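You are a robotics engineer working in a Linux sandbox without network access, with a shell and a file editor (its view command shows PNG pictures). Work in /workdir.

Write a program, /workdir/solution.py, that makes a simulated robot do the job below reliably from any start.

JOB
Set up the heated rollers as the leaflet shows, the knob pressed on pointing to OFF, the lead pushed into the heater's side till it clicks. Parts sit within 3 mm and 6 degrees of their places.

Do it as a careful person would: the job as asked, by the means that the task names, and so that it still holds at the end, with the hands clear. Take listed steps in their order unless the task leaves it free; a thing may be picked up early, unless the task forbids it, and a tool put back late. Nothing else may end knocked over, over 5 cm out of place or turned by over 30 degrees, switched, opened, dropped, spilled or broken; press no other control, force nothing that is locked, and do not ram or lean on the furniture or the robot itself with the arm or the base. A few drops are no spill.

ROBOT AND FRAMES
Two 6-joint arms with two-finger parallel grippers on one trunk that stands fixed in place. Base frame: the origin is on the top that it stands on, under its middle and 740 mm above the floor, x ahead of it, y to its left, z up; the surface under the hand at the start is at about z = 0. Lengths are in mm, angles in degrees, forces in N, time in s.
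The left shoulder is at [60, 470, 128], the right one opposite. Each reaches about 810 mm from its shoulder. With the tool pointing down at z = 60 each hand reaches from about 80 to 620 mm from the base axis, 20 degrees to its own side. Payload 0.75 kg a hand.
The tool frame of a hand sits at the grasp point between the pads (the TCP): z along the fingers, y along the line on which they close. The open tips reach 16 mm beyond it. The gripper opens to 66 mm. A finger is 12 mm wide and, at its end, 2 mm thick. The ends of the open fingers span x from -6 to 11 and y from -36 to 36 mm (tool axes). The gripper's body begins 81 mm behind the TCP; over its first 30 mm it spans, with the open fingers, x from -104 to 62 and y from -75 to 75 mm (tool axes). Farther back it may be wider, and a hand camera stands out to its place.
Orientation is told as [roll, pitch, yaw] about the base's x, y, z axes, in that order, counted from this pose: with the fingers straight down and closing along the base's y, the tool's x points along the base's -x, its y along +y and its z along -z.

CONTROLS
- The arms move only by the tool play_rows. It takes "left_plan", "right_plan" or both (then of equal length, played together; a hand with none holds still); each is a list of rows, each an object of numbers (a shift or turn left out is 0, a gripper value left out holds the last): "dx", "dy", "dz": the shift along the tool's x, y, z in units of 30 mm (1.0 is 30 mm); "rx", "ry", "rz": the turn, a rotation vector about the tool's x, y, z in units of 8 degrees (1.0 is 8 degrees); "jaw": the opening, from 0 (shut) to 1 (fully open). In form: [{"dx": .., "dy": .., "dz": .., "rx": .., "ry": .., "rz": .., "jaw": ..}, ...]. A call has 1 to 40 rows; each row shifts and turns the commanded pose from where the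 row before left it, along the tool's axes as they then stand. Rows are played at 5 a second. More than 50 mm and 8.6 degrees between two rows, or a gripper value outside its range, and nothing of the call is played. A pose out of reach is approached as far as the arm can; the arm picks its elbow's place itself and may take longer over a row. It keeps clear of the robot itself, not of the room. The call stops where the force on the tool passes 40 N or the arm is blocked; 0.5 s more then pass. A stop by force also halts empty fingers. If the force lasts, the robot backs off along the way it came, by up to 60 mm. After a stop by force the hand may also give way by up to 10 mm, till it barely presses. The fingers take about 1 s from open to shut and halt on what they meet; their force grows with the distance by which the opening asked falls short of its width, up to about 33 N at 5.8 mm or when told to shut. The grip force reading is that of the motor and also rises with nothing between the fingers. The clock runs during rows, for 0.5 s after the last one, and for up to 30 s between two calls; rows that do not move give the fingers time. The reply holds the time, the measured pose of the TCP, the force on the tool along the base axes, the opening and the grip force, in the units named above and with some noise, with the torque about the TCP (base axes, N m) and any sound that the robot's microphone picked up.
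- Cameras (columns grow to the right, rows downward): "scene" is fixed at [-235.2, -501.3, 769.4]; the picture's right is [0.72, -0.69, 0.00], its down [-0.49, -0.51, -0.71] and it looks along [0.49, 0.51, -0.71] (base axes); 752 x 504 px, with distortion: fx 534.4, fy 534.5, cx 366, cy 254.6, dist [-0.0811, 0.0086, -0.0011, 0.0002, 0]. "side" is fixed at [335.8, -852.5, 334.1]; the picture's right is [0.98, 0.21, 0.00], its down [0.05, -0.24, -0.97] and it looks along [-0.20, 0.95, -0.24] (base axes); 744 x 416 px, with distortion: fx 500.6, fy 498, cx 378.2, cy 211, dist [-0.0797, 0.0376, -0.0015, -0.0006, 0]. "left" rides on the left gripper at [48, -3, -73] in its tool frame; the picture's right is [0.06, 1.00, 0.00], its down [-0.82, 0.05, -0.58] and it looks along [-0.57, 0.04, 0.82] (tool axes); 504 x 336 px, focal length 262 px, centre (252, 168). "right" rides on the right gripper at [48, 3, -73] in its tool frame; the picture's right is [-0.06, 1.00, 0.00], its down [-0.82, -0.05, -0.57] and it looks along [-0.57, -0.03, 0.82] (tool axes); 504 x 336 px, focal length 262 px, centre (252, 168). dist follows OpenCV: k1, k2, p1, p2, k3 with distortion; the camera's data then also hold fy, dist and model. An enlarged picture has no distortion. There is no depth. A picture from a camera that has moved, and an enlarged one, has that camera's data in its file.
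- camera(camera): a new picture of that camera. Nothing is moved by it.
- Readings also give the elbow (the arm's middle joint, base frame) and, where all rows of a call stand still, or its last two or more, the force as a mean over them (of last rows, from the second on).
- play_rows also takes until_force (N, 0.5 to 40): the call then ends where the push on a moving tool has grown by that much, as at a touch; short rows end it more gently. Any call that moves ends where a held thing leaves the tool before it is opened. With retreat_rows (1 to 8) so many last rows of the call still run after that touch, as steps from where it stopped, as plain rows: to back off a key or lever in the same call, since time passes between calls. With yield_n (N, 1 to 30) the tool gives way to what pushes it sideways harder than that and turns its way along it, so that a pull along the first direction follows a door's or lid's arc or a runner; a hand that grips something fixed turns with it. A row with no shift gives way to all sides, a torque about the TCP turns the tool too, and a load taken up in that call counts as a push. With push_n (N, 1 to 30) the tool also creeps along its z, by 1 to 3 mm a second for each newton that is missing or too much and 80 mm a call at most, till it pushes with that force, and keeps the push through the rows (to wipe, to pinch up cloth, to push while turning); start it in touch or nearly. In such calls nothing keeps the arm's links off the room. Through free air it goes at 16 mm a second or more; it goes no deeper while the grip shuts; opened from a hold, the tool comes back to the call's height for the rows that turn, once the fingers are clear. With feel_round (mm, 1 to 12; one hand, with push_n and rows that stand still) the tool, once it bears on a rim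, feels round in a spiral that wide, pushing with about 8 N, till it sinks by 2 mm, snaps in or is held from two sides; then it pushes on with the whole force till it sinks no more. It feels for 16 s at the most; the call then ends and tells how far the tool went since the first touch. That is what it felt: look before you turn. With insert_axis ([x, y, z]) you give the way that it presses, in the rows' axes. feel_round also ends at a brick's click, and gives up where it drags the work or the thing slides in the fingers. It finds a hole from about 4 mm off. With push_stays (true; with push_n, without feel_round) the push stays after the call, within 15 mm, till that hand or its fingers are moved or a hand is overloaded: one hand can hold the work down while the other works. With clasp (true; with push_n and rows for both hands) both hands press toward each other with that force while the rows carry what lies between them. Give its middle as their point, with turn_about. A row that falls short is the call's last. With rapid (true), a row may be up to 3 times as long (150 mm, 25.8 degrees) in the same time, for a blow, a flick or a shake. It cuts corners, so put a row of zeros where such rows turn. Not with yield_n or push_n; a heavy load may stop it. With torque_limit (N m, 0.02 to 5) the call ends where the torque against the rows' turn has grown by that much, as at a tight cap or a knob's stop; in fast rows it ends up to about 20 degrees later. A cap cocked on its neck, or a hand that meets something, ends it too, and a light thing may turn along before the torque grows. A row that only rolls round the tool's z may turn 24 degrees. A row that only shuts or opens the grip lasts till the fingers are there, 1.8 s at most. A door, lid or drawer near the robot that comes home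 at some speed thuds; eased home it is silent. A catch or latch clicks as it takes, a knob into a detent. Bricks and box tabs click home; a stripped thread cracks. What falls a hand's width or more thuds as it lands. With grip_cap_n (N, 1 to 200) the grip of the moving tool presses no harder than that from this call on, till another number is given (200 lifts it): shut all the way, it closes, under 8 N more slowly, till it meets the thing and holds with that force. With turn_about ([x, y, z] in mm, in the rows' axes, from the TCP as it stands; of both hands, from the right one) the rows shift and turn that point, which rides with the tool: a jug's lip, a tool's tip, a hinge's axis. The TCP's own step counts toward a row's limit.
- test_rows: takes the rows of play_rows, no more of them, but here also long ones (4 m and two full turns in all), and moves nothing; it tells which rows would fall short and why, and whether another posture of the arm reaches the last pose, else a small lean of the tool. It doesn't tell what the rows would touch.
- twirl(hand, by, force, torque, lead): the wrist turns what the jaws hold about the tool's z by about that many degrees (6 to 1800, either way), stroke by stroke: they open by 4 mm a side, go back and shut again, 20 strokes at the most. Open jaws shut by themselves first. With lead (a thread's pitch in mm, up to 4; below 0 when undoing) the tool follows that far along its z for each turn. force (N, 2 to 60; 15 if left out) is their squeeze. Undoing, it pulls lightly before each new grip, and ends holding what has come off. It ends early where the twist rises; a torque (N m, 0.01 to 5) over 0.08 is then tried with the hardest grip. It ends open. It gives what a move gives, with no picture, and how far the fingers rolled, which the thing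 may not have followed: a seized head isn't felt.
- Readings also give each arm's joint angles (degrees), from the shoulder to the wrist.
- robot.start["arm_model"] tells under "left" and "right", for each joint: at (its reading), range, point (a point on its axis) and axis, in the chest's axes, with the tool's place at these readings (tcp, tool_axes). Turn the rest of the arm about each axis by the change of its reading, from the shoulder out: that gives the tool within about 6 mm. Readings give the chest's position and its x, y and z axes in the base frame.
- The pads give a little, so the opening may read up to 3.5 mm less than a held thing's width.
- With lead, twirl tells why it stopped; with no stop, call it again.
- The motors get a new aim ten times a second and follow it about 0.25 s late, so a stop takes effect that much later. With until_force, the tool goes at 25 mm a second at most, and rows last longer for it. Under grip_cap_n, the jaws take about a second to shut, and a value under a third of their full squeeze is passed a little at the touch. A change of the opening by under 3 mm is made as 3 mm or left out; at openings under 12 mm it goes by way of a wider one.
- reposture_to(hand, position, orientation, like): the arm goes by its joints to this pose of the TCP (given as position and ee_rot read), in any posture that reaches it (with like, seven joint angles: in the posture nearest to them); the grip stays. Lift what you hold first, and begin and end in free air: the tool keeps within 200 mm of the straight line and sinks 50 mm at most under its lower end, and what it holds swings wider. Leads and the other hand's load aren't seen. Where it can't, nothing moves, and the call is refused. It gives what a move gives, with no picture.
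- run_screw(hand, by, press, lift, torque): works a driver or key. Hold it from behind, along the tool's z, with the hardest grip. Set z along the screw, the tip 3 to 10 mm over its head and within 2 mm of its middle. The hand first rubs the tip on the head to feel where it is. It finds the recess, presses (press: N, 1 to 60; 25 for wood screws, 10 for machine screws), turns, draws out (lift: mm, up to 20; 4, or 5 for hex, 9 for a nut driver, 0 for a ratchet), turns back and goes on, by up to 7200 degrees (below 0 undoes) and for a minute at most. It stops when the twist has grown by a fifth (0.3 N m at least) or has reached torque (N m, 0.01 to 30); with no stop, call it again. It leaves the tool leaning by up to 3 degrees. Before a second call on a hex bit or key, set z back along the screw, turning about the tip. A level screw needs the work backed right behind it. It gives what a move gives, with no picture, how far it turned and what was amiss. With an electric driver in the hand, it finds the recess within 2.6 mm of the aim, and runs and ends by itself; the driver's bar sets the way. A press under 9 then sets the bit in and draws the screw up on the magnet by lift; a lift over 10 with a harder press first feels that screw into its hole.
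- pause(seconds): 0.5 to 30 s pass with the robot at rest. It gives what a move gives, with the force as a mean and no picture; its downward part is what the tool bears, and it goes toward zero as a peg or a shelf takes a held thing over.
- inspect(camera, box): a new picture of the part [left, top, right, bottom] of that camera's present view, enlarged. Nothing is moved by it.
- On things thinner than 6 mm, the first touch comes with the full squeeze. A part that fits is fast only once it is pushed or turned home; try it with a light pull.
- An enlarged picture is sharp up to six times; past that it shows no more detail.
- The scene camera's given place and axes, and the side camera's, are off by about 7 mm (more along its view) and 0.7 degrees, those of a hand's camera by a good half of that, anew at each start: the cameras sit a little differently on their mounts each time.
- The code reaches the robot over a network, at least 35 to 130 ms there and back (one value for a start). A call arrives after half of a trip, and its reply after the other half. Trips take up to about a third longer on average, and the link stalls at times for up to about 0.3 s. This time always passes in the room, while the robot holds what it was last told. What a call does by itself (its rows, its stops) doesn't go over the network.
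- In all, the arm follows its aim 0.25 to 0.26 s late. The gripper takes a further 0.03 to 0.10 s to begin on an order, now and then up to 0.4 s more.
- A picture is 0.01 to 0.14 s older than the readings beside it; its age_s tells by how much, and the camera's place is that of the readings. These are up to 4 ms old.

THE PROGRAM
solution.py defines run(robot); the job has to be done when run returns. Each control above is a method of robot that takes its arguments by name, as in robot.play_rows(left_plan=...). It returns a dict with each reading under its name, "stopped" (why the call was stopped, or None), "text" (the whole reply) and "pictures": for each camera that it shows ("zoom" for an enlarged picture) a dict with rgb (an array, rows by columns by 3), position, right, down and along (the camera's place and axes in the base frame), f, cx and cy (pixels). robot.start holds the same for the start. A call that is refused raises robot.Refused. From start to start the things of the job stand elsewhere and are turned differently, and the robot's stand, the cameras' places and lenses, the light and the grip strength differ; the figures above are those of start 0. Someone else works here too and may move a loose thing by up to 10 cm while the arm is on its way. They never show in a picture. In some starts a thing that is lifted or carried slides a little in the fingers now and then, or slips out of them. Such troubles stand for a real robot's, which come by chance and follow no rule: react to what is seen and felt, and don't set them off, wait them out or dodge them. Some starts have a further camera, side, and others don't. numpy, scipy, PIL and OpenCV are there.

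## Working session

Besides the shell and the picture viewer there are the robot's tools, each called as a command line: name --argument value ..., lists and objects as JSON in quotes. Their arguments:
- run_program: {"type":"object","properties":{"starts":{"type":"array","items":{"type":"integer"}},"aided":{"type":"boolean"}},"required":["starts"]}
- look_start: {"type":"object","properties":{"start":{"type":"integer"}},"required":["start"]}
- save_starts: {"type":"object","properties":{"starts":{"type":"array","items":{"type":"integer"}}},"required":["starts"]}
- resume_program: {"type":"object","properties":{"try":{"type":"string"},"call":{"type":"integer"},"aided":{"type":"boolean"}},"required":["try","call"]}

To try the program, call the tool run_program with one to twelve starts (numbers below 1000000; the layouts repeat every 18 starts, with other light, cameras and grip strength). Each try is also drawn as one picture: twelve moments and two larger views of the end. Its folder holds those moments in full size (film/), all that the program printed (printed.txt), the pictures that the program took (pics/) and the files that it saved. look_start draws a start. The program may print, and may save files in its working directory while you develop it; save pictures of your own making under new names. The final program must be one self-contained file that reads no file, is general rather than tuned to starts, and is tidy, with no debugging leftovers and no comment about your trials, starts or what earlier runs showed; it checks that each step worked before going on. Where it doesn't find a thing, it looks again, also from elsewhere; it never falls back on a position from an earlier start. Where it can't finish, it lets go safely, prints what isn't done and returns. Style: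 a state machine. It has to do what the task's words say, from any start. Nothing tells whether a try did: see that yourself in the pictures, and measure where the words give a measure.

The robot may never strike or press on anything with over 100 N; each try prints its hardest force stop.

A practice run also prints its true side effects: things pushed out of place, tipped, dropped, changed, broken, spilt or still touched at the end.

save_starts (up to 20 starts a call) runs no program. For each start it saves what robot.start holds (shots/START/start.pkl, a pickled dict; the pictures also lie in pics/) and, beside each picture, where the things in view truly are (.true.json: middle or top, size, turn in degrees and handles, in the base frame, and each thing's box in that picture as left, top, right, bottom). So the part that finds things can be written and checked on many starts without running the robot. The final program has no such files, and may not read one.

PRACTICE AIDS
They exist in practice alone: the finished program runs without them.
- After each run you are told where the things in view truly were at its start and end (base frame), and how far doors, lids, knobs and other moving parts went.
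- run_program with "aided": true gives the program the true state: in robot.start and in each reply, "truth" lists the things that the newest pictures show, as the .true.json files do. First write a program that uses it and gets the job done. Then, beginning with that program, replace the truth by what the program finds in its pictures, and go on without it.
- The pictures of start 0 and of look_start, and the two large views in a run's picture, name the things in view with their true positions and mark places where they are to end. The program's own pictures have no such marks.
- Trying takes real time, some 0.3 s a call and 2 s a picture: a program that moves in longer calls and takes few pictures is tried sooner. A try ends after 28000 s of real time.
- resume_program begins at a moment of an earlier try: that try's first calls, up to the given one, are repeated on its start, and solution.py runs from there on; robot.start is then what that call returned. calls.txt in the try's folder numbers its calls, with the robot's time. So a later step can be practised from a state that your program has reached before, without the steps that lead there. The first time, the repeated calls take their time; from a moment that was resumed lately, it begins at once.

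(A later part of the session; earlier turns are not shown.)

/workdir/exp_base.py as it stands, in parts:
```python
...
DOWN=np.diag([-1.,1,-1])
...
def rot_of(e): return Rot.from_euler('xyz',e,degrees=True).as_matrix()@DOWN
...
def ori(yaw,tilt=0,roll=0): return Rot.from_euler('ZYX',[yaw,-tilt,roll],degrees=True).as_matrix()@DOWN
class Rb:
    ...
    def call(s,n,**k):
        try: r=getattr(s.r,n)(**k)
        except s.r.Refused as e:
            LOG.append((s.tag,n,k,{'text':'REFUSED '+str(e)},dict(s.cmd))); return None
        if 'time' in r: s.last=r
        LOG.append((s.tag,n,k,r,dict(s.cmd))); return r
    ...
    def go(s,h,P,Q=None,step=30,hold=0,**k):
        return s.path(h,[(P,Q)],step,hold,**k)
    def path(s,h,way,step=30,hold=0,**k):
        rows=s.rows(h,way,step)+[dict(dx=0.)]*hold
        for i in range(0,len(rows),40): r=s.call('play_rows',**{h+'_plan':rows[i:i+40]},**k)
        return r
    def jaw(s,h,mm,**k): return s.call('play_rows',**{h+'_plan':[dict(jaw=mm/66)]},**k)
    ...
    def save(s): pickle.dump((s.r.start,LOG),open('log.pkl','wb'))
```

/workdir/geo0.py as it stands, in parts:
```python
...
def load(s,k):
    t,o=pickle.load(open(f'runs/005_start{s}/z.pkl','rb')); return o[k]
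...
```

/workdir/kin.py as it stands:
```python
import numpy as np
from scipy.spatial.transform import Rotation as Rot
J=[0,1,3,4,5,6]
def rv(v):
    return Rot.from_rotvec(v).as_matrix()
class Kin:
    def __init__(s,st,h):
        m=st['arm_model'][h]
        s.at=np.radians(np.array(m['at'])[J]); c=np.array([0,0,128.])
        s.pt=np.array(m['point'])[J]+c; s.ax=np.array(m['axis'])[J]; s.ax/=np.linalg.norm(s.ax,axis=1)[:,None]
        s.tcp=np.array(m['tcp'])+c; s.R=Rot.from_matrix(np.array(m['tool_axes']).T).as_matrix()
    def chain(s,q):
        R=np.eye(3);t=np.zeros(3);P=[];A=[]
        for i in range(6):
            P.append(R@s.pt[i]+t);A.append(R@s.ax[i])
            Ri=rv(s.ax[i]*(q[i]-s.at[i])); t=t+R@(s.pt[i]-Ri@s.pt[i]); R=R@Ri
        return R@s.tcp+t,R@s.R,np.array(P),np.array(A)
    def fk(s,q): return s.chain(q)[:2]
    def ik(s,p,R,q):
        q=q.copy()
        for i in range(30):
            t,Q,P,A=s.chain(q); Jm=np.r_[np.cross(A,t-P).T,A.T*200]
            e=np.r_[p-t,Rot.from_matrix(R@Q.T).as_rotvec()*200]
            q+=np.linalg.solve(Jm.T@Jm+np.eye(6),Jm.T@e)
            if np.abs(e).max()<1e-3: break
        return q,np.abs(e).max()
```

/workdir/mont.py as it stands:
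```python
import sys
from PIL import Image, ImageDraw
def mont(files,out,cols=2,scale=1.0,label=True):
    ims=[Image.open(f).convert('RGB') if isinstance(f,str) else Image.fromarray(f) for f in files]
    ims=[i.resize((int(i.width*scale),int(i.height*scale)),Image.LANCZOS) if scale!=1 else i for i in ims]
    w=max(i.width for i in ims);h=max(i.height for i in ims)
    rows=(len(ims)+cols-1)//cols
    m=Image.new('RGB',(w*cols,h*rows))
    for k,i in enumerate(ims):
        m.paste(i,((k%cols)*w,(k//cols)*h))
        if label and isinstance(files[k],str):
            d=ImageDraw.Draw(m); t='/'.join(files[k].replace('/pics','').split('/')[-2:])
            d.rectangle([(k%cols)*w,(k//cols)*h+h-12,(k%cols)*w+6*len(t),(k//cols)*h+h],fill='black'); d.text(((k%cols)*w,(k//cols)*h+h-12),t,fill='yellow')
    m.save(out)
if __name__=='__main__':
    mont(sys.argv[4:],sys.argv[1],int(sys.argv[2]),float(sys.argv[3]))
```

View /workdir/v/m.png

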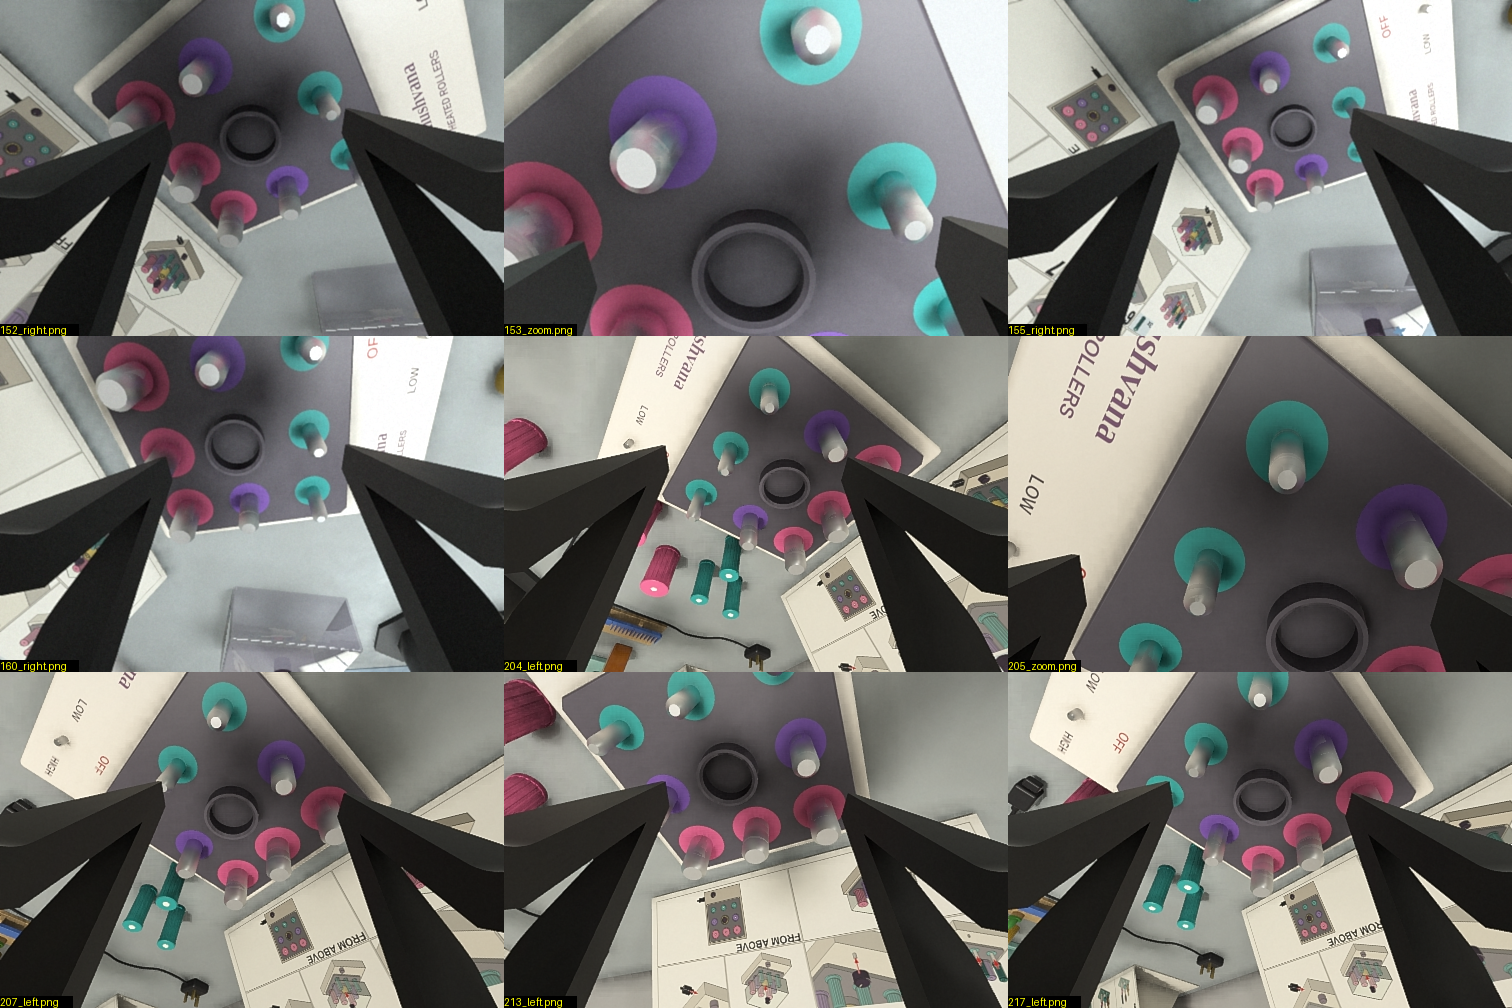

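```bash
cd /workdir && cat > vis.py <<'E'
import numpy as np, cv2
from scipy.spatial.transform import Rotation as Rot
def rv(v): return cv2.Rodrigues(np.asarray(v,float))[0]
HALF=0.5
class View:
    def __init__(s,p):
        s.rgb=p['rgb']; s.p=np.array(p['position'],float)
        s.R=Rot.from_matrix(np.c_[p['right'],p['down'],p['along']]).as_matrix()
        s.f=np.array([p['f'],p.get('fy',p['f'])]); s.c=np.array([p['cx'],p['cy']])-HALF; s.k=p.get('dist')
        s.p0,s.R0=s.p.copy(),s.R.copy()
        s.im=cv2.GaussianBlur(s.rgb.astype(np.float32),(0,0),0.6)
    def project(s,P,p=None,R=None):
        q=(np.asarray(P,float)-(s.p if p is None else p))@(s.R if R is None else R)
        xy=q[...,:2]/np.maximum(q[...,2:],1)
        if s.k is not None:
            x,y=xy[...,0],xy[...,1];k=s.k;r2=np.minimum(x*x+y*y,1.5);g=1+k[0]*r2+k[1]*r2*r2
            xy=np.stack([x*g+2*k[2]*x*y+k[3]*(r2+2*x*x),y*g+k[2]*(r2+2*y*y)+2*k[3]*x*y],-1)
        return xy*s.f+s.c
    def ray(s,uv): 
        xy=(np.asarray(uv,float)-s.c)/s.f
        return np.concatenate([xy,np.ones(xy.shape[:-1]+(1,))],-1)@s.R.T
    def hit(s,uv,z,ax=2):
        d=s.ray(uv); return s.p+d*((z-s.p[ax])/d[...,ax:ax+1])
    def sample(s,uv):
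        uv=uv.astype(np.float32)
        return cv2.remap(s.im,uv[...,0],uv[...,1],cv2.INTER_LINEAR,borderMode=cv2.BORDER_REPLICATE)
    def inside(s,uv,m=3):
        h,w=s.rgb.shape[:2]; return (uv[...,0]>m)&(uv[...,0]<w-1-m)&(uv[...,1]>m)&(uv[...,1]<h-1-m)
def chans(c):
    r,g,b=c[...,0],c[...,1],c[...,2]; t=r+g+b+30
    L=np.log(t)
    return np.stack([(r-g)/t*4,(b-g)/t*5,(g-r)/t*4,((r+g)/2-b)/t*4,-L,L],-1)
PINK,PURPLE,TEAL,YELLOW,DARK,LIGHT=range(6)
def circle(c,r,n,ch):
    a=np.arange(n)*2*np.pi/n; N=np.c_[np.cos(a),np.sin(a),0*a]
    return np.c_[c+r*N,-N[:,1],N[:,0],0*a,N,0*a+ch]
def line(a,b,N,n,ch):
    a,b=np.array(a,float),np.array(b,float); t=(np.arange(n)[:,None]+.5)/n; T=(b-a)/np.linalg.norm(b-a)
    return np.c_[a+t*(b-a),np.tile(np.r_[T,N,ch],(n,1))]
def hidden(eye,P,cyl):
    cyl=np.asarray(cyl,float); d=eye-P
    dz=np.where(np.abs(d[:,2:3])<1e-6,1e-6,d[:,2:3])
    ta=(cyl[:,3]-P[:,2:3])/dz; tb=(cyl[:,4]-P[:,2:3])/dz
    t0=np.maximum(np.minimum(ta,tb),0); t1=np.minimum(np.maximum(ta,tb),1)
    w=cyl[None,:,:2]-P[:,None,:2]
    t=np.clip((w*d[:,None,:2]).sum(-1)/((d[:,:2]**2).sum(1)[:,None]+1e-9),t0,t1)
    return ((t1>t0)&(np.linalg.norm(w-t[...,None]*d[:,None,:2],axis=-1)<cyl[:,2])).any(1)
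def normals(v,S):
    uv=v.project(S[:,:3]); t=v.project(S[:,:3]+.1*S[:,3:6])-uv; o=v.project(S[:,:3]+.1*S[:,6:9])-uv
    n=np.c_[t[:,1],-t[:,0]]; n/=np.linalg.norm(n,axis=1)[:,None]+1e-9
    return uv,n*np.where((n*o).sum(1)<0,-1,1)[:,None]
def find_edges(v,S,reach,thr=0.25):
    uv,n=normals(v,S); w=4
    t=np.arange(-2*reach-w,2*reach+w+1)*.5
    prof=v.sample(uv[:,None]+t[None,:,None]*n[:,None])
    i=np.arange(len(S)); c=chans(prof)[i,:,S[:,9].astype(int)]
    step=c[:,:-2*w]-c[:,2*w:]+c[:,2:-2*w+2]-c[:,2*w-2:-2]
    k=np.argmax(step*(1-.4*(t[w:-w]/reach)**2),1); s=step[i,k]/2
    seg=prof[i[:,None],k[:,None]+np.arange(2*w+1)]
    a=seg[:,0];b=seg[:,-1]; m=np.clip(((seg-b[:,None])*(a-b)[:,None]).sum(-1)/(((a-b)**2).sum(-1)[:,None]+1e-6),0,1)
    off=t[k]+.5*(m.sum(1)-.5)
    at=uv+off[:,None]*n
    return at,n,(s>thr)&v.inside(at)&v.inside(uv)
def fit_view(v,S,cyl,reaches=(8,5,3,2,2),sp=20,sr=.1):
    for reach in reaches:
        s=S[~hidden(v.p,S[:,:3],cyl)]
        at,n,ok=find_edges(v,s,reach); s,at,n=s[ok],at[ok],n[ok]
        for it in range(4):
            f=lambda e:((v.project(s[:,:3],v.p+e[:3],rv(e[3:])@v.R)-at)*n).sum(1)
            r=f(np.zeros(6)); Jm=np.stack([(f(e*1e-4)-r)/1e-4 for e in np.eye(6)],1)
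            w=1/(1+(r/(reach/5))**2)**2
            e=-np.linalg.solve(Jm.T@(w[:,None]*Jm)+np.diag([1/sp**2]*3+[1/sr**2]*3),Jm.T@(w*r))
            v.p=v.p+e[:3]; v.R=rv(e[3:])@v.R
    return s,at,n,r
G=np.array([(-1,1),(-1,0),(-1,-1),(0,1),(0,-1),(1,1),(1,0),(1,-1)])*58.+[28,0]
KIND=[2,2,2,1,1,0,0,0]
def coarse(v,H,span=40):
    ch=chans(cv2.GaussianBlur(v.im,(0,0),1.5)); m=np.clip((ch[...,:3]-.3)*2,0,1); m[...,1]*=ch[...,1]>ch[...,0]; m[...,0]*=ch[...,1]<ch[...,0]
    S=np.concatenate([circle(H+np.r_[g,50],[19,15.5,12.5][k],12,k) for g,k in zip(G,KIND)])
    best=(-1,)
    d=np.arange(-span,span+1,2)*v.f[0]/262; D=np.stack(np.meshgrid(d,d),-1).reshape(-1,1,2)
    for a in np.radians([-6,-3,0,3,6]):
        R=v.R@rv([0,0,a]); uv=v.project(S[:,:3],v.p,R)+D; ok=v.inside(uv,0); u=np.where(ok[...,None],uv+.5,0).astype(int)
        sc=(m[u[...,1],u[...,0],S[:,9].astype(int)]*ok).sum(1); k=sc.argmax()
        if sc[k]>best[0]: best=(sc[k],uv[k],ok[k])
    _,uv,ok=best; a=np.c_[(uv[ok]-v.c)/v.f,np.ones(ok.sum())]; b=S[ok,:3]-v.p
    v.R=Rot.align_vectors(b/np.linalg.norm(b,axis=1)[:,None],a/np.linalg.norm(a,axis=1)[:,None])[0].as_matrix()
def draw(v,pts,scale=2,cols=((0,255,0),(255,0,0),(255,255,0),(0,255,255))):
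    im=cv2.resize(v.rgb,None,fx=scale,fy=scale,interpolation=cv2.INTER_CUBIC)
    for P,c in zip(pts,cols):
        for u in P:
            x,y=np.round((u+.5)*scale-.5).astype(int)
            if 0<=x<im.shape[1]-1 and 0<=y<im.shape[0]-1: im[y:y+1+(scale>1),x:x+1+(scale>1)]=c
    return im
E
cat > geo1.py <<'E'
import pickle
from vis import *
from mont import mont
from scipy.optimize import least_squares
np.set_printoptions(precision=2,suppress=True,linewidth=200)
names='rd0 rd1 rd2 zd rt0 rt1 rt2 zt half ztray'.split()
x0=np.array([22,18.5,15.5,50.3,7.5,5,3,92,90,48.5])
def model(x,H,eye):
    S=[circle(H+np.r_[g,x[3]],x[k],48,k) for g,k in zip(G,KIND)]
    S+=[circle(H+np.r_[g,x[7]],x[4+k],16,LIGHT) for g,k in zip(G,KIND)]
    c=H+[28,0,x[9]]
    for N in np.array([(1,0,0),(0,1,0),(-1,0,0),(0,-1,0.)]):
        T=np.cross([0,0,1],N)
        if (eye-H-[28,0,0])@N<50: S.append(line(c+N*x[8]-T*80,c+N*x[8]+T*80,N,30,DARK))
    S=np.concatenate(S); return np.c_[S,np.arange(len(S))]
def cyls(H): return [(*(H[:2]+g),[11,8,6][k]+1.5,50,90) for g,k in zip(G,KIND)]+[(H[0]+28,H[1],25,50,64)]
VS=[]
for s,H in((13,(353,70,0)),(2,(353,70,0)),(7,(353,20,0))):
    t,o=pickle.load(open(f'runs/005_start{s}/z.pkl','rb'))
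    for cam in('scene','side'):
        v=View(o[cam,'tray']); v.H=np.array(H,float); v.name=(s,cam); coarse(v,v.H,8); VS.append(v)
st,L=pickle.load(open('runs/006_start4/log.pkl','rb'))
for tag,n,k,r,cmd in L:
    if n in('camera','inspect'):
        v=View(list(r['pictures'].values())[0]); v.H=np.array([303,20,0.]); v.name=(n,k['camera']); coarse(v,v.H); VS.append(v)
for v in VS: fit_view(v,model(x0,v.H,v.p),cyls(v.H),(25,15,8,5) if v.f[0]>300 else (8,5))
x=x0
for it in range(3):
    obs=[];V2=[]
    for v in VS:
        s,at,n,r=fit_view(v,model(x,v.H,v.p),cyls(v.H),(6,4) if v.f[0]>300 else (3,2))
        if it==2: print(v.name,len(r),'%.2f'%np.median(np.abs(r)),end='; ')
        if np.median(np.abs(r))<1.5 and len(r)>100: obs.append((v,s[:,10].astype(int),at,n,v.p.copy()))
    A=np.zeros((10,10));b=np.zeros(10)
    for v,idx,at,n,eye in obs:
        f=lambda e:((v.project(model(x+e[6:],v.H,eye)[idx,:3],v.p+e[:3],rv(e[3:6])@v.R)-at)*n).sum(1)
        r=f(np.zeros(16)); Jm=np.stack([(f(e*1e-4)-r)/1e-4 for e in np.eye(16)],1); w=1/(1+(r/1.)**2)**2
        Hh=Jm.T@(w[:,None]*Jm); g=Jm.T@(w*r); X=Hh[6:,:6]@np.linalg.inv(Hh[:6,:6])
        A+=Hh[6:,6:]-X@Hh[:6,6:]; b+=g[6:]-X@g[:6]
    A[7,7]+=1e9
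    x=x-np.linalg.solve(A,b); print('\n',dict(zip(names,x.round(2).tolist())))
ims=[draw(v,[v.project(model(x,v.H,eye)[idx,:3]),at],1) for v,idx,at,n,eye in obs[:9]]
mont(ims[:4]+ims[-2:],'v/m.png',2)
pickle.dump([(v.name,v.p,v.R) for v in VS],open('v/poses.pkl','wb'))
E
time python3 geo1.py
```

```text
 {'rd0': 22.17, 'rd1': 18.58, 'rd2': 15.58, 'zd': 51.59, 'rt0': 8.0, 'rt1': 5.46, 'rt2': 3.06, 'zt': 92.0, 'half': 89.73, 'ztray': 50.1}

 {'rd0': 22.2, 'rd1': 18.59, 'rd2': 15.58, 'zd': 52.1, 'rt0': 8.15, 'rt1': 5.62, 'rt2': 3.11, 'zt': 92.0, 'half': 89.7, 'ztray': 50.62}
(13, 'scene') 480 0.16; (13, 'side') 306 0.11; (2, 'scene') 517 0.20; (2, 'side') 368 0.09; (7, 'scene') 439 0.14; (7, 'side') 397 0.11; ('camera', 'right') 364 0.09; ('inspect', 'right') 205 0.09; ('camera', 'right') 425 0.09; ('inspect', 'right') 304 0.06; ('camera', 'right') 323 0.12; ('camera', 'right') 392 0.08; ('camera', 'right') 296 0.14; ('camera', 'right') 396 0.09; ('camera', 'right') 295 0.10; ('camera', 'right') 280 0.08; ('camera', 'right') 402 0.11; ('camera', 'right') 362 0.08; ('camera', 'right') 303 0.12; ('camera', 'right') 318 0.10; ('camera', 'right') 358 0.13; ('camera', 'right') 452 0.11; ('camera', 'right') 354 0.13; ('camera', 'right') 465 0.10; ('camera', 'right') 404 0.09; ('camera', 'right') 264 0.10; ('camera', 'right') 408 0.09; ('camera', 'right') 425 0.10; ('camera', 'right') 343 0.12; ('camera', 'right') 445 0.10; ('camera', 'left') 375 0.05; ('inspect', 'left') 210 0.08; ('camera', 'left') 360 0.07; ('inspect', 'left') 214 0.10; ('camera', 'left') 332 0.06; ('camera', 'left') 344 0.05; ('camera', 'left') 400 0.07; ('camera', 'left') 363 0.06; ('camera', 'left') 423 0.06; ('camera', 'left') 374 0.08; ('camera', 'left') 381 0.07; ('camera', 'left') 387 0.07; ('camera', 'left')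 361 0.08; ('camera', 'left') 382 0.05; ('camera', 'left') 377 0.07; ('camera', 'left') 340 0.06; ('camera', 'left') 379 0.06; ('camera', 'left') 356 0.06; ('camera', 'left') 350 0.07; ('camera', 'left') 396 0.07; ('camera', 'left') 317 0.06; ('camera', 'left') 387 0.07; ('camera', 'left') 352 0.07; ('camera', 'left') 397 0.06; 
 {'rd0': 22.2, 'rd1': 18.6, 'rd2': 15.59, 'zd': 52.17, 'rt0': 8.17, 'rt1': 5.63, 'rt2': 3.12, 'zt': 92.0, 'half': 89.7, 'ztray': 50.71}
real	0m6.075s
user	0m5.765s
sys	0m0.436s
```

```bash
cd /workdir && cat > an3.py <<'E'
import pickle,numpy as np,sys
from exp_base import *
from kin import *
from vis import View
from scipy.optimize import least_squares
np.set_printoptions(precision=2,suppress=True,linewidth=200)
st,L=pickle.load(open('runs/006_start4/log.pkl','rb'))
K={h:Kin(st,h) for h in('left','right')}
PO=pickle.load(open('v/poses.pkl','rb'))[6:]
D={'left':[],'right':[]};i=0
for tag,n,k,r,cmd in L:
    if 'time' in r: last=r
    if n in('camera','inspect'):
        h=k['camera']; v=View(list(r['pictures'].values())[0]); _,p,R=PO[i]; i+=1
        t,Q=np.array(last[h+'_position']),rot_of(last[h+'_ee_rot'])
        q,_=K[h].ik(t,Q,np.radians(np.array(last[h+'_joint angles'])[J]))
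        if len(D[h])<1 : print('handeye',Q.T@(v.p-t),(Q.T@v.R).round(4).tolist())
        if n=='camera': D[h].append((q,v.p,v.R,p,R))
        if i<8 or 24<i<32: print(h,n[:3],np.degrees(q).round(),p-v.p,Rot.from_matrix(Q.T@R@v.R.T@Q).as_rotvec(degrees=True))
def feats(K,q):
    t,Q,P,A=K.chain(q); g=np.array([0,0,-1.])
    ms=[(1,0.8,(P[1]+P[2])/2),(2,0.35,(P[2]+P[3])/2),(3,0.4,(P[3]+P[4])/2),(4,0.12,P[4]+Q[:,2]*45),(5,0.75,P[4]+Q[:,2]*110-Q[:,0]*10)]
    tau=np.array([sum(m*9.81e-3*np.cross(c-P[j],g)@A[j] for l,m,c in ms if l>=j) for j in range(6)])
    return t,Q,P,A,tau
for h in D:
    rows=[];y=[]
    for q,p0,R0,p,R in D[h]:
        t,Q,P,A,tau=feats(K[h],q)
        Jm=np.r_[np.cross(A,p0-P).T,A.T*200]*np.pi/180
        he=np.block([[Q,np.zeros((3,3))],[np.zeros((3,3)),Q*200*np.pi/180]])
        rows.append(np.c_[Jm,Jm*tau,he]); y.append(np.r_[p-p0,Rot.from_matrix(R@R0.T).as_rotvec()*200])
    A=np.concatenate(rows);y=np.concatenate(y)
    pr=np.r_[[3]*6,[1]*6,[4]*3,[.5]*3]
    x=np.linalg.solve(A.T@A+np.diag(.3**2/pr**2),A.T@y); r=(y-A@x).reshape(-1,6)
    print(h,x.reshape(-1,6),r.std(0))
    for (q,*_),e,Jm in zip(D[h],r,rows): print(np.degrees(q).round(),e,np.linalg.solve(Jm[:,:6],e),feats(K[h],q)[4][1:5])
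E
python3 an3.py
```

```text
handeye [ 47.25   2.46 -72.78] [[-0.0589, -0.8164, -0.5745], [0.9983, -0.049, -0.0328], [-0.0014, -0.5754, 0.8178]]
right cam [63. 34. 52. -0. 94.  0.] [ 1.56 -0.96  1.02] [2.24 1.78 1.89]
right ins [63. 34. 52. -0. 94.  0.] [ 1.79 -0.81  1.08] [2.2  1.85 1.89]
right cam [ 58.  29.  48.   1. 101. -13.] [ 0.79 -0.99  1.38] [1.82 2.07 2.11]
right ins [ 58.  29.  48.   1. 101. -13.] [ 1.   -0.27  1.62] [1.83 2.25 2.13]
right cam [56.  7. 92.  0. 61. -0.] [ 2.2  -1.29 -0.06] [1.79 1.78 0.65]
right cam [ 61.  32.  53.   2.  92. -24.] [ 1.25 -0.96  1.56] [1.36 2.56 1.79]
right cam [ 60.  -4. 114.   0.  39.  -0.] [ 2.93 -1.07 -0.41] [1.13 1.9  0.06]
handeye [ 48.36  -3.02 -73.51] [[0.0588, -0.8175, -0.573], [0.9983, 0.049, 0.0326], [0.0014, -0.5739, 0.8189]]
left cam [61. 15. 77. -0. 86.  0.] [-4.09 -3.33 -3.19] [ 2.07 -0.73 -1.38]
left ins [61. 15. 77. -0. 86.  0.] [-3.71 -3.64 -2.89] [ 2.13 -0.59 -1.4 ]
left cam [57. 17. 76. -0. 85.  6.] [-3.09 -3.   -2.84] [ 2.28 -0.51 -1.4 ]
left ins [57. 17. 76. -0. 85.  6.] [-2.79 -3.08 -2.7 ] [ 2.3  -0.41 -1.38]
left cam [56. 28. 57. -0. 90. -0.] [-2.8  -2.62 -2.82] [ 2.1  -0.71 -1.17]
left cam [60. 22. 70. -3. 85. 33.] [-2.59 -2.95 -2.16] [ 2.28  0.53 -1.4 ]
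left cam [ 58.  -9. 104.  -1.  64.   1.] [-4.82 -4.56 -1.09] [ 1.62 -0.68 -2.06]
left [[-0.19 -0.89  2.83  2.11 -1.01  0.97]
 [ 0.    0.06 -0.61  0.38  1.02  0.  ]
 [-0.36 -0.54  3.91 -0.05  0.19 -0.02]] [0.36 0.46 0.25 0.27 0.28 0.16]
[61. 15. 77. -0. 86.  0.] [-0.13 -0.61 -0.26  0.11  0.14  0.17] [ 0.04  0.12 -0.12  0.02  0.05  0.09] [6.66 3.99 0.   0.11]
[57. 17. 76. -0. 85.  6.] [ 0.5   0.14 -0.07 -0.22  0.42  0.1 ] [-0.11  0.04 -0.04  0.14  0.01 -0.08] [6.85 3.99 0.01 0.11]
[56. 28. 57. -0. 90. -0.] [ 0.33  0.7   0.02 -0.12  0.14 -0.05] [-0.09 -0.11  0.17  0.06 -0.07 -0.1 ] [7.86 4.01 0.   0.14]
[60. 22. 70. -3. 85. 33.] [ 0.16  0.47 -0.2  -0.22 -0.06  0.05] [-0.05 -0.1   0.19  0.02 -0.16 -0.03] [7.29 4.   0.09 0.12]
[ 58.  -9. 104.  -1.  64.   1.] [-0.95 -0.92  0.19  0.62 -0.32  0.04] [ 0.31  0.1  -0.14 -0.31  0.15  0.38] [4.45 4.25 0.01 0.38]
[61. 15. 82. -2. 75. 11.] [ 0.19  0.08 -0.46 -0.08 -0.01  0.16] [-0.03  0.    0.08  0.01 -0.1   0.02] [6.72 4.06 0.04 0.2 ]
[58. 16. 68. -0. 95.  0.] [ 0.04 -0.4   0.3  -0.    0.45 -0.04] [-0.01  0.12 -0.22  0.11  0.17 -0.01] [6.7  3.96 0.   0.1 ]
[ 56.  20.  73.   3.  84. -51.] [-0.01  0.04  0.37  0.28  0.11  0.17] [ 0.    0.04 -0.11 -0.02  0.16  0.06] [ 7.11  3.97 -0.1   0.09]
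[ 58.  -5. 102.   0.  59.  -1.] [-0.43 -0.08 -0.26  0.33 -0.45  0.12] [ 0.13 -0.02  0.07 -0.25 -0.04  0.22] [ 4.96  4.28 -0.    0.42]
[ 57.  14.  77.   3.  86. -47.] [-0.3  -0.8   0.16  0.49  0.06  0.03] [ 0.11  0.16 -0.25 -0.07  0.21  0.13] [ 6.59  3.98 -0.09  0.09]
[ 57.  -7. 114.   0.  47.  -0.] [-0.09  0.22  0.51  0.2  -0.6   0.36] [ 0.07 -0.09 -0.   -0.32  0.05  0.3 ] [ 4.62  4.18 -0.    0.45]
[62. 15. 78. -4. 84. 41.] [-0.15 -0.15 -0.31 -0.13 -0.03  0.05] [ 0.02 -0.    0.06  0.01 -0.09  0.05] [6.66 3.99 0.1  0.11]
[55. 22. 58. -0. 94.  0.] [ 0.06  0.25  0.13 -0.26  0.08 -0.23] [-0.04 -0.06  0.07  0.07 -0.05 -0.09] [7.33 4.   0.01 0.17]
[62. 20. 66. -7. 89. 52.] [-0.42  0.24 -0.22 -0.17 -0.3  -0.18] [ 0.05 -0.14  0.24 -0.05 -0.19  0.02] [7.1  3.99 0.17 0.12]
[57. 24. 57. -0. 93.  0.] [ 0.06  0.61  0.14 -0.26  0.04 -0.15] [-0.06 -0.15  0.2   0.06 -0.11 -0.09] [7.53 4.   0.   0.15]
[ 56.  20.  69.   2.  83. -12.] [-0.04  0.25 -0.13 -0.04 -0.03 -0.01] [-0.01 -0.06  0.11  0.   -0.07 -0.02] [ 7.2   4.08 -0.04  0.19]
[59.  7. 90. -0. 65. -0.] [-0.06  0.1  -0.09  0.1  -0.26  0.19] [ 0.03 -0.03  0.05 -0.11 -0.04  0.1 ] [6.07 4.19 0.   0.33]
[61. 14. 71. -0. 95.  7.] [-0.53 -0.61 -0.08 -0.07  0.28 -0.01] [ 0.08  0.07 -0.07  0.08  0.03  0.08] [6.55 3.95 0.01 0.08]
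[54. 18. 76. -0. 75. -0.] [ 0.74  0.79  0.09 -0.37  0.03  0.09] [-0.16 -0.08  0.1   0.1  -0.1  -0.14] [7.04 4.12 0.   0.24]
[59. 20. 61. -1. 94.  8.] [-0.45 -0.22 -0.1  -0.13 -0.1  -0.19] [ 0.07 -0.04  0.07 -0.01 -0.08  0.01] [7.1  3.99 0.03 0.17]
[ 62.  -3. 111.  -0.  47.   0.] [ 0.01 -0.3   0.4   0.47 -0.68  0.42] [ 0.12  0.04 -0.12 -0.43  0.12  0.41] [5.01 4.13 0.   0.44]
[62. 30. 54. -1. 96. 23.] [ 0.08  0.29 -0.24 -0.25  0.1  -0.04] [-0.04 -0.1   0.21  0.06 -0.16 -0.04] [7.91 3.94 0.04 0.08]
right [[ 0.43  1.48 -1.22 -2.31  1.79  2.06]
 [ 0.   -0.08  0.08 -0.29 -0.28 -0.  ]
 [-0.35 -1.9  -2.55 -0.05  0.02  0.09]] [0.31 0.32 0.16 0.21 0.18 0.14]
[63. 34. 52. -0. 94.  0.] [ 0.17 -0.01  0.02 -0.18  0.18 -0.  ] [-0.02  0.06 -0.1   0.02  0.11 -0.02] [8.27 3.95 0.   0.08]
[ 58.  29.  48.   1. 101. -13.] [-0.48 -0.29  0.06  0.35 -0.34  0.21] [ 0.04 -0.24  0.37 -0.03 -0.27 -0.03] [ 7.81  3.88 -0.02  0.09]
[56.  7. 92.  0. 61. -0.] [-0.18 -0.03 -0.23  0.23 -0.08 -0.06] [ 0.01 -0.05  0.1   0.01 -0.13  0.03] [ 6.08  4.22 -0.    0.37]
[ 61.  32.  53.   2.  92. -24.] [-0.13  0.04  0.25 -0.22 -0.06 -0.01] [ 0.03  0.03 -0.09 -0.05  0.11  0.03] [ 8.15  3.99 -0.06  0.13]
[ 60.  -4. 114.   0.  39.  -0.] [ 0.84 -0.06 -0.21  0.05  0.27 -0.16] [-0.16  0.09 -0.06  0.2  -0.   -0.22] [ 4.93  4.14 -0.    0.5 ]
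[ 60.  34.  48.   1.  96. -10.] [-0.19  0.17  0.11 -0.08  0.01  0.04] [ 0.03  0.04 -0.08 -0.01  0.07  0.02] [ 8.24  3.96 -0.02  0.11]
[58. 19. 83.  0. 58. -0.] [ 0.25  0.33  0.08 -0.15  0.29 -0.11] [-0.02  0.11 -0.18  0.05  0.15  0.  ] [ 7.2   4.16 -0.    0.36]
[59. 26. 67. -4. 80. 29.] [ 0.33  0.45  0.18  0.04 -0.09 -0.06] [-0.    0.11 -0.22 -0.02  0.09  0.01] [7.74 4.04 0.1  0.16]
[63. 13. 78. -0. 75.  0.] [ 0.16 -1.03 -0.24  0.5   0.06  0.18] [-0.1  -0.23  0.37  0.12 -0.26 -0.16] [6.69 4.16 0.   0.28]
[65. 38. 46. -0. 95. 10.] [ 0.1   0.25 -0.12 -0.3   0.09 -0.09] [ 0.    0.14 -0.22 -0.01  0.17  0.03] [8.53 3.95 0.02 0.09]
[61. 12. 91. -0. 55.  0.] [ 0.27 -0.16 -0.11 -0.14  0.02 -0.21] [-0.04  0.02 -0.01 -0.03  0.02  0.03] [6.58 4.15 0.   0.38]
[ 62.  37.  34.  -4. 105.  42.] [-0.22  0.07 -0.2   0.21 -0.15  0.25] [ 0.03 -0.11  0.23 -0.   -0.2  -0.03] [8.28 3.78 0.11 0.11]
[60.  7. 92. -0. 65.  0.] [-0.34 -0.22  0.19 -0.09 -0.35 -0.14] [ 0.06 -0.09  0.08 -0.14 -0.02  0.13] [6.07 4.13 0.   0.3 ]
[ 54.  25.  56.   4.  96. -48.] [ 0.03 -0.13  0.28  0.13  0.09  0.13] [-0.02 -0.02 -0.02  0.05  0.03 -0.05] [ 7.52  3.92 -0.11  0.08]
[ 60.   3. 103.   0.  49.  -1.] [ 0.25 -0.02 -0.29 -0.05 -0.2  -0.25] [-0.01  0.03  0.02 -0.1  -0.07  0.1 ] [ 5.66  4.18 -0.    0.44]
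[ 56.  37.  37.   1. 107. -45.] [ 0.26  0.09 -0.14 -0.11  0.26  0.1 ] [-0.03  0.13 -0.2   0.05  0.14 -0.04] [ 8.28  3.77 -0.06  0.05]
[ 56.  36.  39.   0. 107.  -0.] [-0.27  0.43  0.04 -0.06 -0.17  0.08] [ 0.07  0.07 -0.14 -0.05  0.06  0.03] [ 8.22  3.79 -0.    0.05]
[61. 23. 61. -6. 91. 40.] [-0.05  0.24  0.07  0.12 -0.14  0.11] [ 0.03  0.02 -0.06 -0.02 -0.02 -0.01] [7.4  3.99 0.14 0.13]
[58. 24. 58.  0. 91. -0.] [-0.33  0.04  0.08  0.19 -0.11  0.02] [ 0.04 -0.07  0.09 -0.   -0.08  0.03] [ 7.54  4.03 -0.    0.18]
[ 58.  38.  31.   0. 107.  -4.] [ 0.05  0.42  0.03 -0.1   0.14  0.08] [ 0.02  0.25 -0.46  0.02  0.25  0.  ] [ 8.36  3.76 -0.01  0.12]
[64.  8. 99.  0. 54. -1.] [ 0.42 -0.35  0.11 -0.18  0.04 -0.2 ] [-0.08 -0.01 -0.01 -0.01  0.07 -0.02] [ 6.03  4.07 -0.    0.35]
[ 58.  40.  28.   2. 109. -28.] [-0.27  0.13  0.   -0.4   0.13  0.11] [ 0.04  0.12 -0.2  -0.03  0.2   0.01] [ 8.45  3.71 -0.07  0.12]
```

```bash
cd /workdir && cat > an4.py <<'E'
import pickle,numpy as np,sys
from exp_base import *
from kin import *
from vis import View
from scipy.optimize import least_squares
np.set_printoptions(precision=3,suppress=True,linewidth=200)
st,L=pickle.load(open('runs/006_start4/log.pkl','rb'))
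K={h:Kin(st,h) for h in('left','right')}
PO=pickle.load(open('v/poses.pkl','rb'))[6:]
def feats(K,q):
    t,Q,P,A=K.chain(q); g=np.array([0,0,-1.])
    ms=[(1,0.8,(P[1]+P[2])/2),(2,0.35,(P[2]+P[3])/2),(3,0.4,(P[3]+P[4])/2),(4,0.12,P[4]+Q[:,2]*45),(5,0.75,P[4]+Q[:,2]*110-Q[:,0]*10)]
    tau=np.array([sum(m*9.81e-3*np.cross(c-P[j],g)@A[j] for l,m,c in ms if l>=j) for j in range(6)])
    return t,Q,P,A,tau
D={'left':[],'right':[]};i=0;qq={};sg={};C=[]
for tag,n,k,r,cmd in L:
    if n=='play_rows':
        h='left' if 'left_plan' in k else 'right'
        t,Q=np.array(r[h+'_position']),rot_of(r[h+'_ee_rot'])
        q,_=K[h].ik(t,Q,np.radians(np.array(r[h+'_joint angles'])[J])); sg[h]=np.clip(np.degrees(q-qq.get(h,q)),-1,1); qq[h]=q
        if h=='right':
            qc,_=K[h].ik(*cmd[h],q); t,Q,P,A,tau=feats(K[h],q)
            tr=np.cross(A,t-P)@r[h+'_wrist_force']/1000+A@r[h+'_torque']
            C.append((np.degrees(qc-q),tau,tr,sg[h],tag))
    if n in('camera','inspect'):
        v=View(list(r['pictures'].values())[0]); _,p,R=PO[i]; i+=1
        Rc=np.array({'right':[[-0.0589, -0.8164, -0.5745], [0.9983, -0.049, -0.0328], [-0.0014, -0.5754, 0.8178]],'left':[[0.0588, -0.8175, -0.573], [0.9983, 0.049, 0.0326], [0.0014, -0.5739, 0.8189]]}[h])
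        if n=='camera': D[h].append((q,sg[h],Q.T@(v.p-t),Q.T@v.R,p,R))
for h in D:
    pc=np.mean([d[2] for d in D[h]],0);Rc=Rot.from_matrix([d[3] for d in D[h]]).mean().as_matrix(); print(pc,np.std([d[2] for d in D[h]],0),Rot.from_matrix(Rc).as_rotvec(degrees=True))
    for name,pr in(('off',[3]*6+[1e-4]*18),('+flex',[3]*6+[1]*6+[1e-4]*12),('+lash',[3]*6+[1]*12+[1e-4]*6),('+gain',[3]*6+[1]*18)):
        pr=np.r_[pr,[4]*3,[.5]*3]
        def f(x):
            o=[]
            for q,s,_,_,p,R in D[h]:
                t,Q=K[h].fk(q+np.radians(x[:6]+x[6:12]*feats(K[h],q)[4]+x[12:18]*s+x[18:24]*(q-D[h][0][0])))
                o+=[p-t-Q@(pc+x[24:27]),Rot.from_matrix(R@(Q@rv(np.radians(x[27:]))@Rc).T).as_rotvec()*200]
            return np.r_[np.ravel(o),.2*x/pr]
        s=least_squares(f,np.zeros(30),x_scale=pr,max_nfev=6); print(h,name,s.fun[:-30].reshape(-1,6).std(0))
        if name in('+flex','+gain'): print(s.x.reshape(-1,6))
E=np.array([c[0] for c in C]);T=np.array([c[1] for c in C]);F=np.array([c[2] for c in C]);S=np.array([c[3] for c in C]);cal=np.array([c[4]=='cal' for c in C])
for j in range(6):
    A=np.c_[T[:,j],F[:,j],np.ones(len(T))]; x=np.linalg.lstsq(A,E[:,j],rcond=None)[0]; r=E[:,j]-A@x
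    print(j,x,r[cal].std().round(3),r[~cal].std().round(3),(F[cal,j]*S[cal,j]).round(2))
E
python3 an4.py
```

```text
[ 48.18   -2.967 -73.463] [0.191 0.27  0.213] [-27.996 -26.4    83.633]
left off [0.391 0.432 0.894 0.318 0.25  0.211]
left +flex [0.335 0.496 0.299 0.321 0.294 0.228]
[[-0.211 -1.15   3.324  2.158 -0.94   0.931]
 [-0.     0.083 -0.715  0.398  1.249  0.027]
 [ 0.    -0.     0.     0.    -0.    -0.   ]
 [ 0.    -0.    -0.     0.    -0.    -0.   ]
 [-0.787 -0.469  4.679 -0.09   0.117 -0.019]]
left +lash [0.314 0.459 0.296 0.331 0.301 0.223]
left +gain [0.366 0.354 0.286 0.322 0.305 0.219]
[[-0.186 -1.365  2.783  2.154 -1.13   0.935]
 [-0.     0.106 -0.523  0.4    0.809  0.018]
 [ 0.019  0.001  0.009  0.034  0.005  0.026]
 [ 0.425 -0.421 -0.352  0.207 -0.34  -0.044]
 [-1.026 -0.497  3.864 -0.089  0.18  -0.019]]
[ 47.497   2.7   -72.849] [0.174 0.19  0.192] [-26.963 -28.475  90.244]
right off [0.296 0.304 0.705 0.234 0.239 0.155]
right +flex [0.298 0.338 0.18  0.235 0.192 0.157]
[[ 0.361  1.538 -1.776 -2.236  1.801  1.975]
 [ 0.    -0.076  0.217  0.017 -0.401  0.02 ]
 [-0.     0.     0.    -0.    -0.     0.   ]
 [-0.     0.     0.     0.    -0.    -0.   ]
 [-0.251 -1.615 -2.931 -0.038  0.017  0.076]]
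right +lash [0.278 0.327 0.19  0.229 0.188 0.17 ]
right +gain [0.23  0.303 0.195 0.221 0.195 0.149]
[[ 0.33   2.602 -2.702 -2.248  1.945  1.971]
 [ 0.    -0.192  0.391  0.121 -0.484 -0.011]
 [ 0.009  0.004  0.018  0.016  0.005  0.033]
 [-0.588  0.762  0.143  0.145  0.079 -0.107]
 [ 0.035 -1.578 -2.556 -0.049  0.039  0.075]]
0 [ 0.    -0.139  0.063] 0.177 0.176 [-0.27 -0.38  0.13  0.06  0.29 -0.12  0.14 -0.22 -0.14 -0.26  0.03  0.85  0.12 -0.27 -0.25  0.46 -0.13  0.39 -0.05 -0.04  0.19  0.02  0.07]
1 [-0.098  0.113 -0.197] 0.684 0.479 [ 1.03 -1.16 -0.23  0.96 -0.32  1.43  0.11  0.33 -0.35  0.88  0.32  1.3  -0.29  1.1  -0.39  0.93  0.78  0.61  0.64  1.57 -0.12  0.76  0.06]
2 [ 0.055 -0.192 -0.674] 0.452 0.176 [-2.66 -0.57 -2.13 -2.6  -1.91 -2.75 -2.4  -2.16 -1.77 -2.54 -2.27 -2.43 -1.81 -2.63 -1.74 -2.39 -2.85 -2.81 -2.3  -2.52 -2.22 -2.04 -1.39]
3 [-0.51  -0.143 -0.07 ] 0.202 0.046 [ 0.03  0.06  0.07 -0.09  0.01 -0.03  0.01  0.02 -0.1   0.01  0.01 -0.35 -0.17  0.08  0.02 -0.07 -0.11 -0.12 -0.05 -0.01 -0.02  0.    0.06]
4 [-0.931  0.07   0.112] 0.278 0.167 [ 1.96 -0.22  1.46  1.93  1.11  1.93  1.6   1.59  1.52  2.11  1.35  2.11  1.32  1.75  1.13  2.18 -1.02  2.09 -1.01  2.14  1.39  2.25  0.99]
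5 [21.203 -0.969  0.142] 0.278 0.15 [-0.08 -0.01 -0.06  0.01  0.05  0.01 -0.   -0.02  0.   -0.03  0.06  0.    0.06  0.01  0.04  0.01 -0.03  0.01  0.03 -0.04  0.05 -0.01 -0.  ]
```

```bash
cd /workdir && cat > geo2.py <<'E'
exec(open('geo1.py').read().split("x=x0\n")[0].replace("x0=np.array([22,18.5,15.5,50.3,7.5,5,3,92,90,48.5])","x0=np.array([22.2,18.6,15.6,52.2,8.17,5.63,3.12,92,89.7,50.7])"))
x=x0
np.set_printoptions(precision=4)
for grp in (('camera','left'),('inspect','left'),('camera','right'),('inspect','right')):
    A=np.zeros((5,5));b=np.zeros(5)
    for v in VS:
        if v.name!=grp: continue
        s,at,n,r=fit_view(v,model(x,v.H,v.p),cyls(v.H),(3,2,2))
        def f(e):
            xy=(v.project(s[:,:3],v.p+e[:3],rv(e[3:6])@v.R)-v.c)/v.f
            return ((xy*(1+e[10]*(xy**2).sum(1))[:,None]*(v.f+e[6]+[0,e[7]])+v.c+e[8:10]-at)*n).sum(1)
        r=f(np.zeros(11)); Jm=np.stack([(f(e*1e-4)-r)/1e-4 for e in np.eye(11)],1); w=1/(1+(r/.4)**2)**2
        Hh=Jm.T@(w[:,None]*Jm); g=Jm.T@(w*r); X=Hh[6:,:6]@np.linalg.inv(Hh[:6,:6])
        A+=Hh[6:,6:]-X@Hh[:6,6:]; b+=g[6:]-X@g[:6]
    print(grp,-np.linalg.solve(A,b),np.sqrt(np.diag(np.linalg.inv(A)))*.15)
E
python3 geo2.py
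```

```text
('camera', 'left') [-0.5025  0.1045  0.105  -0.5063 -0.0008] [0.0864 0.0372 0.0347 0.1248 0.0003]
('inspect', 'left') [-1.3635  0.1458  0.2479 -0.3791 -0.0058] [0.5747 0.2167 0.3177 0.884  0.0018]
('camera', 'right') [-0.0992  0.1216  0.1103 -0.4118  0.0005] [0.084  0.0342 0.0406 0.1114 0.0003]
('inspect', 'right') [-0.4125 -0.0286 -0.6155  0.0263 -0.0028] [0.4658 0.18   0.2366 0.7025 0.0012]
```

```bash
cd /workdir
cat exp_base.py - > solution.py <<'E'
from PIL import Image
def Rx(a): return Rot.from_rotvec([a,0,0]).as_matrix()
def Ry(a): return Rot.from_rotvec([0,a,0]).as_matrix()
def Rz(a): return Rot.from_rotvec([0,0,a]).as_matrix()
R0=np.array([[0,0,1],[0,1,0],[-1,0,0.]])
def fk(S,q):
    A=Rz(q[0]); B=A@Ry(q[1]+q[2]-np.pi/2); R=B@Rx(q[3])@Ry(q[4])@Rx(q[5])@R0
    return S+A@Ry(q[1])@[59.55,0,300]+B[:,0]*300+199.75*R[:,2],R
def ik(S,p,R):
    w=p-199.75*R[:,2]-S; q1=np.arctan2(w[1],w[0]); r=np.hypot(*w[:2]); d=np.linalg.norm(w); a=np.hypot(59.55,300); o=np.arctan2(59.55,300)
    q3=np.pi-np.arccos((a*a+9e4-d*d)/(600*a))+o; q2=np.arctan2(r,w[2])-np.arccos((a*a+d*d-9e4)/(2*a*d))-o
    M=(Rz(q1)@Ry(q2+q3-np.pi/2)).T@R@R0.T
    return np.array([q1,q2,q3,np.arctan2(M[1,0],-M[2,0]),np.arccos(M[0,0]),np.arctan2(M[0,1],M[0,2])])
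def proj(p,P):
    d=np.array(P,float)-p['position']
    x=d@p['right']/(d@p['along']); y=d@p['down']/(d@p['along'])
    k=p['dist']; r2=x*x+y*y; g=1+k[0]*r2+k[1]*r2*r2
    return np.array([p['cx']+p['f']*x*g,p['cy']+p.get('fy',p['f'])*y*g]), d@p['along']
def run(robot):
    b=Rb(robot); rng=np.random.default_rng(1)
    b.go('left',[250,330,250])
    for h,sg in(('right',-1),('left',1)):
        S=np.array([60,470*sg,128.]); az=-sg*55; u=np.array([np.cos(np.radians(az)),np.sin(np.radians(az)),0])
        at=lambda r,z:S*[1,1,0]+r*u+[0,0,z]
        b.go(h,at(330,230),ori(az))
        b.tag='repo'; b.call('reposture_to',hand=h,position=list(at(330,230)),orientation=[0,0,az]); b.cmd[h]=(at(330,230),ori(az))
        for r,z,t in((250,190,0),(400,190,0),(510,190,0),(620,200,35)):
            b.tag='mv'; b.go(h,at(r,z),ori(az,t)); q=ik(S,*b.cmd[h])
            b.tag='db'
            for d in(2,-1,-2,1,2,1.7,1.4,1.1,.8,.5): b.go(h,*fk(S,q+np.radians(d)*np.array([1,1,-1,1,1,1])),hold=1 if abs(d)==2 else 0)
        if h=='right':
            P=at(400,220);Q=ori(az,10);q=ik(S,P,Q)
            for i in range(8):
                b.tag='loop'; b.path(h,[(P+rng.uniform(-1,1,3)*[90,90,30],ori(az+rng.uniform(-40,40)*(i<4),10+rng.uniform(-10,20)*(i<4))),fk(S,q-np.radians(2)*np.array([1,1,-1,1,1,1]))])
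                b.tag='drift'; b.go(h,P,Q,hold=1)
            b.tag='grip'
            for g in(66,35,10):
                b.jaw(h,g); b.call('camera',camera=h)
            b.jaw(h,40)
            p=robot.start['pictures']['side']; P=np.array([300,-130,180.]); a=np.degrees(np.arctan2(*(P-p['position'])[1::-1]))
            for y in(a,a-90):
                b.go(h,P,ori(y)); c,z=proj(p,P+[0,0,90]); e=135*p['f']/z
                b.call('inspect',camera='side',box=[int(c[0]-e),int(max(0,c[1]-e)),int(c[0]+e),int(c[1]+e)])
        b.tag='mv'; b.go(h,[250,sg*330,250],DOWN)
    b.save()
E
```

```text
(no output)
```

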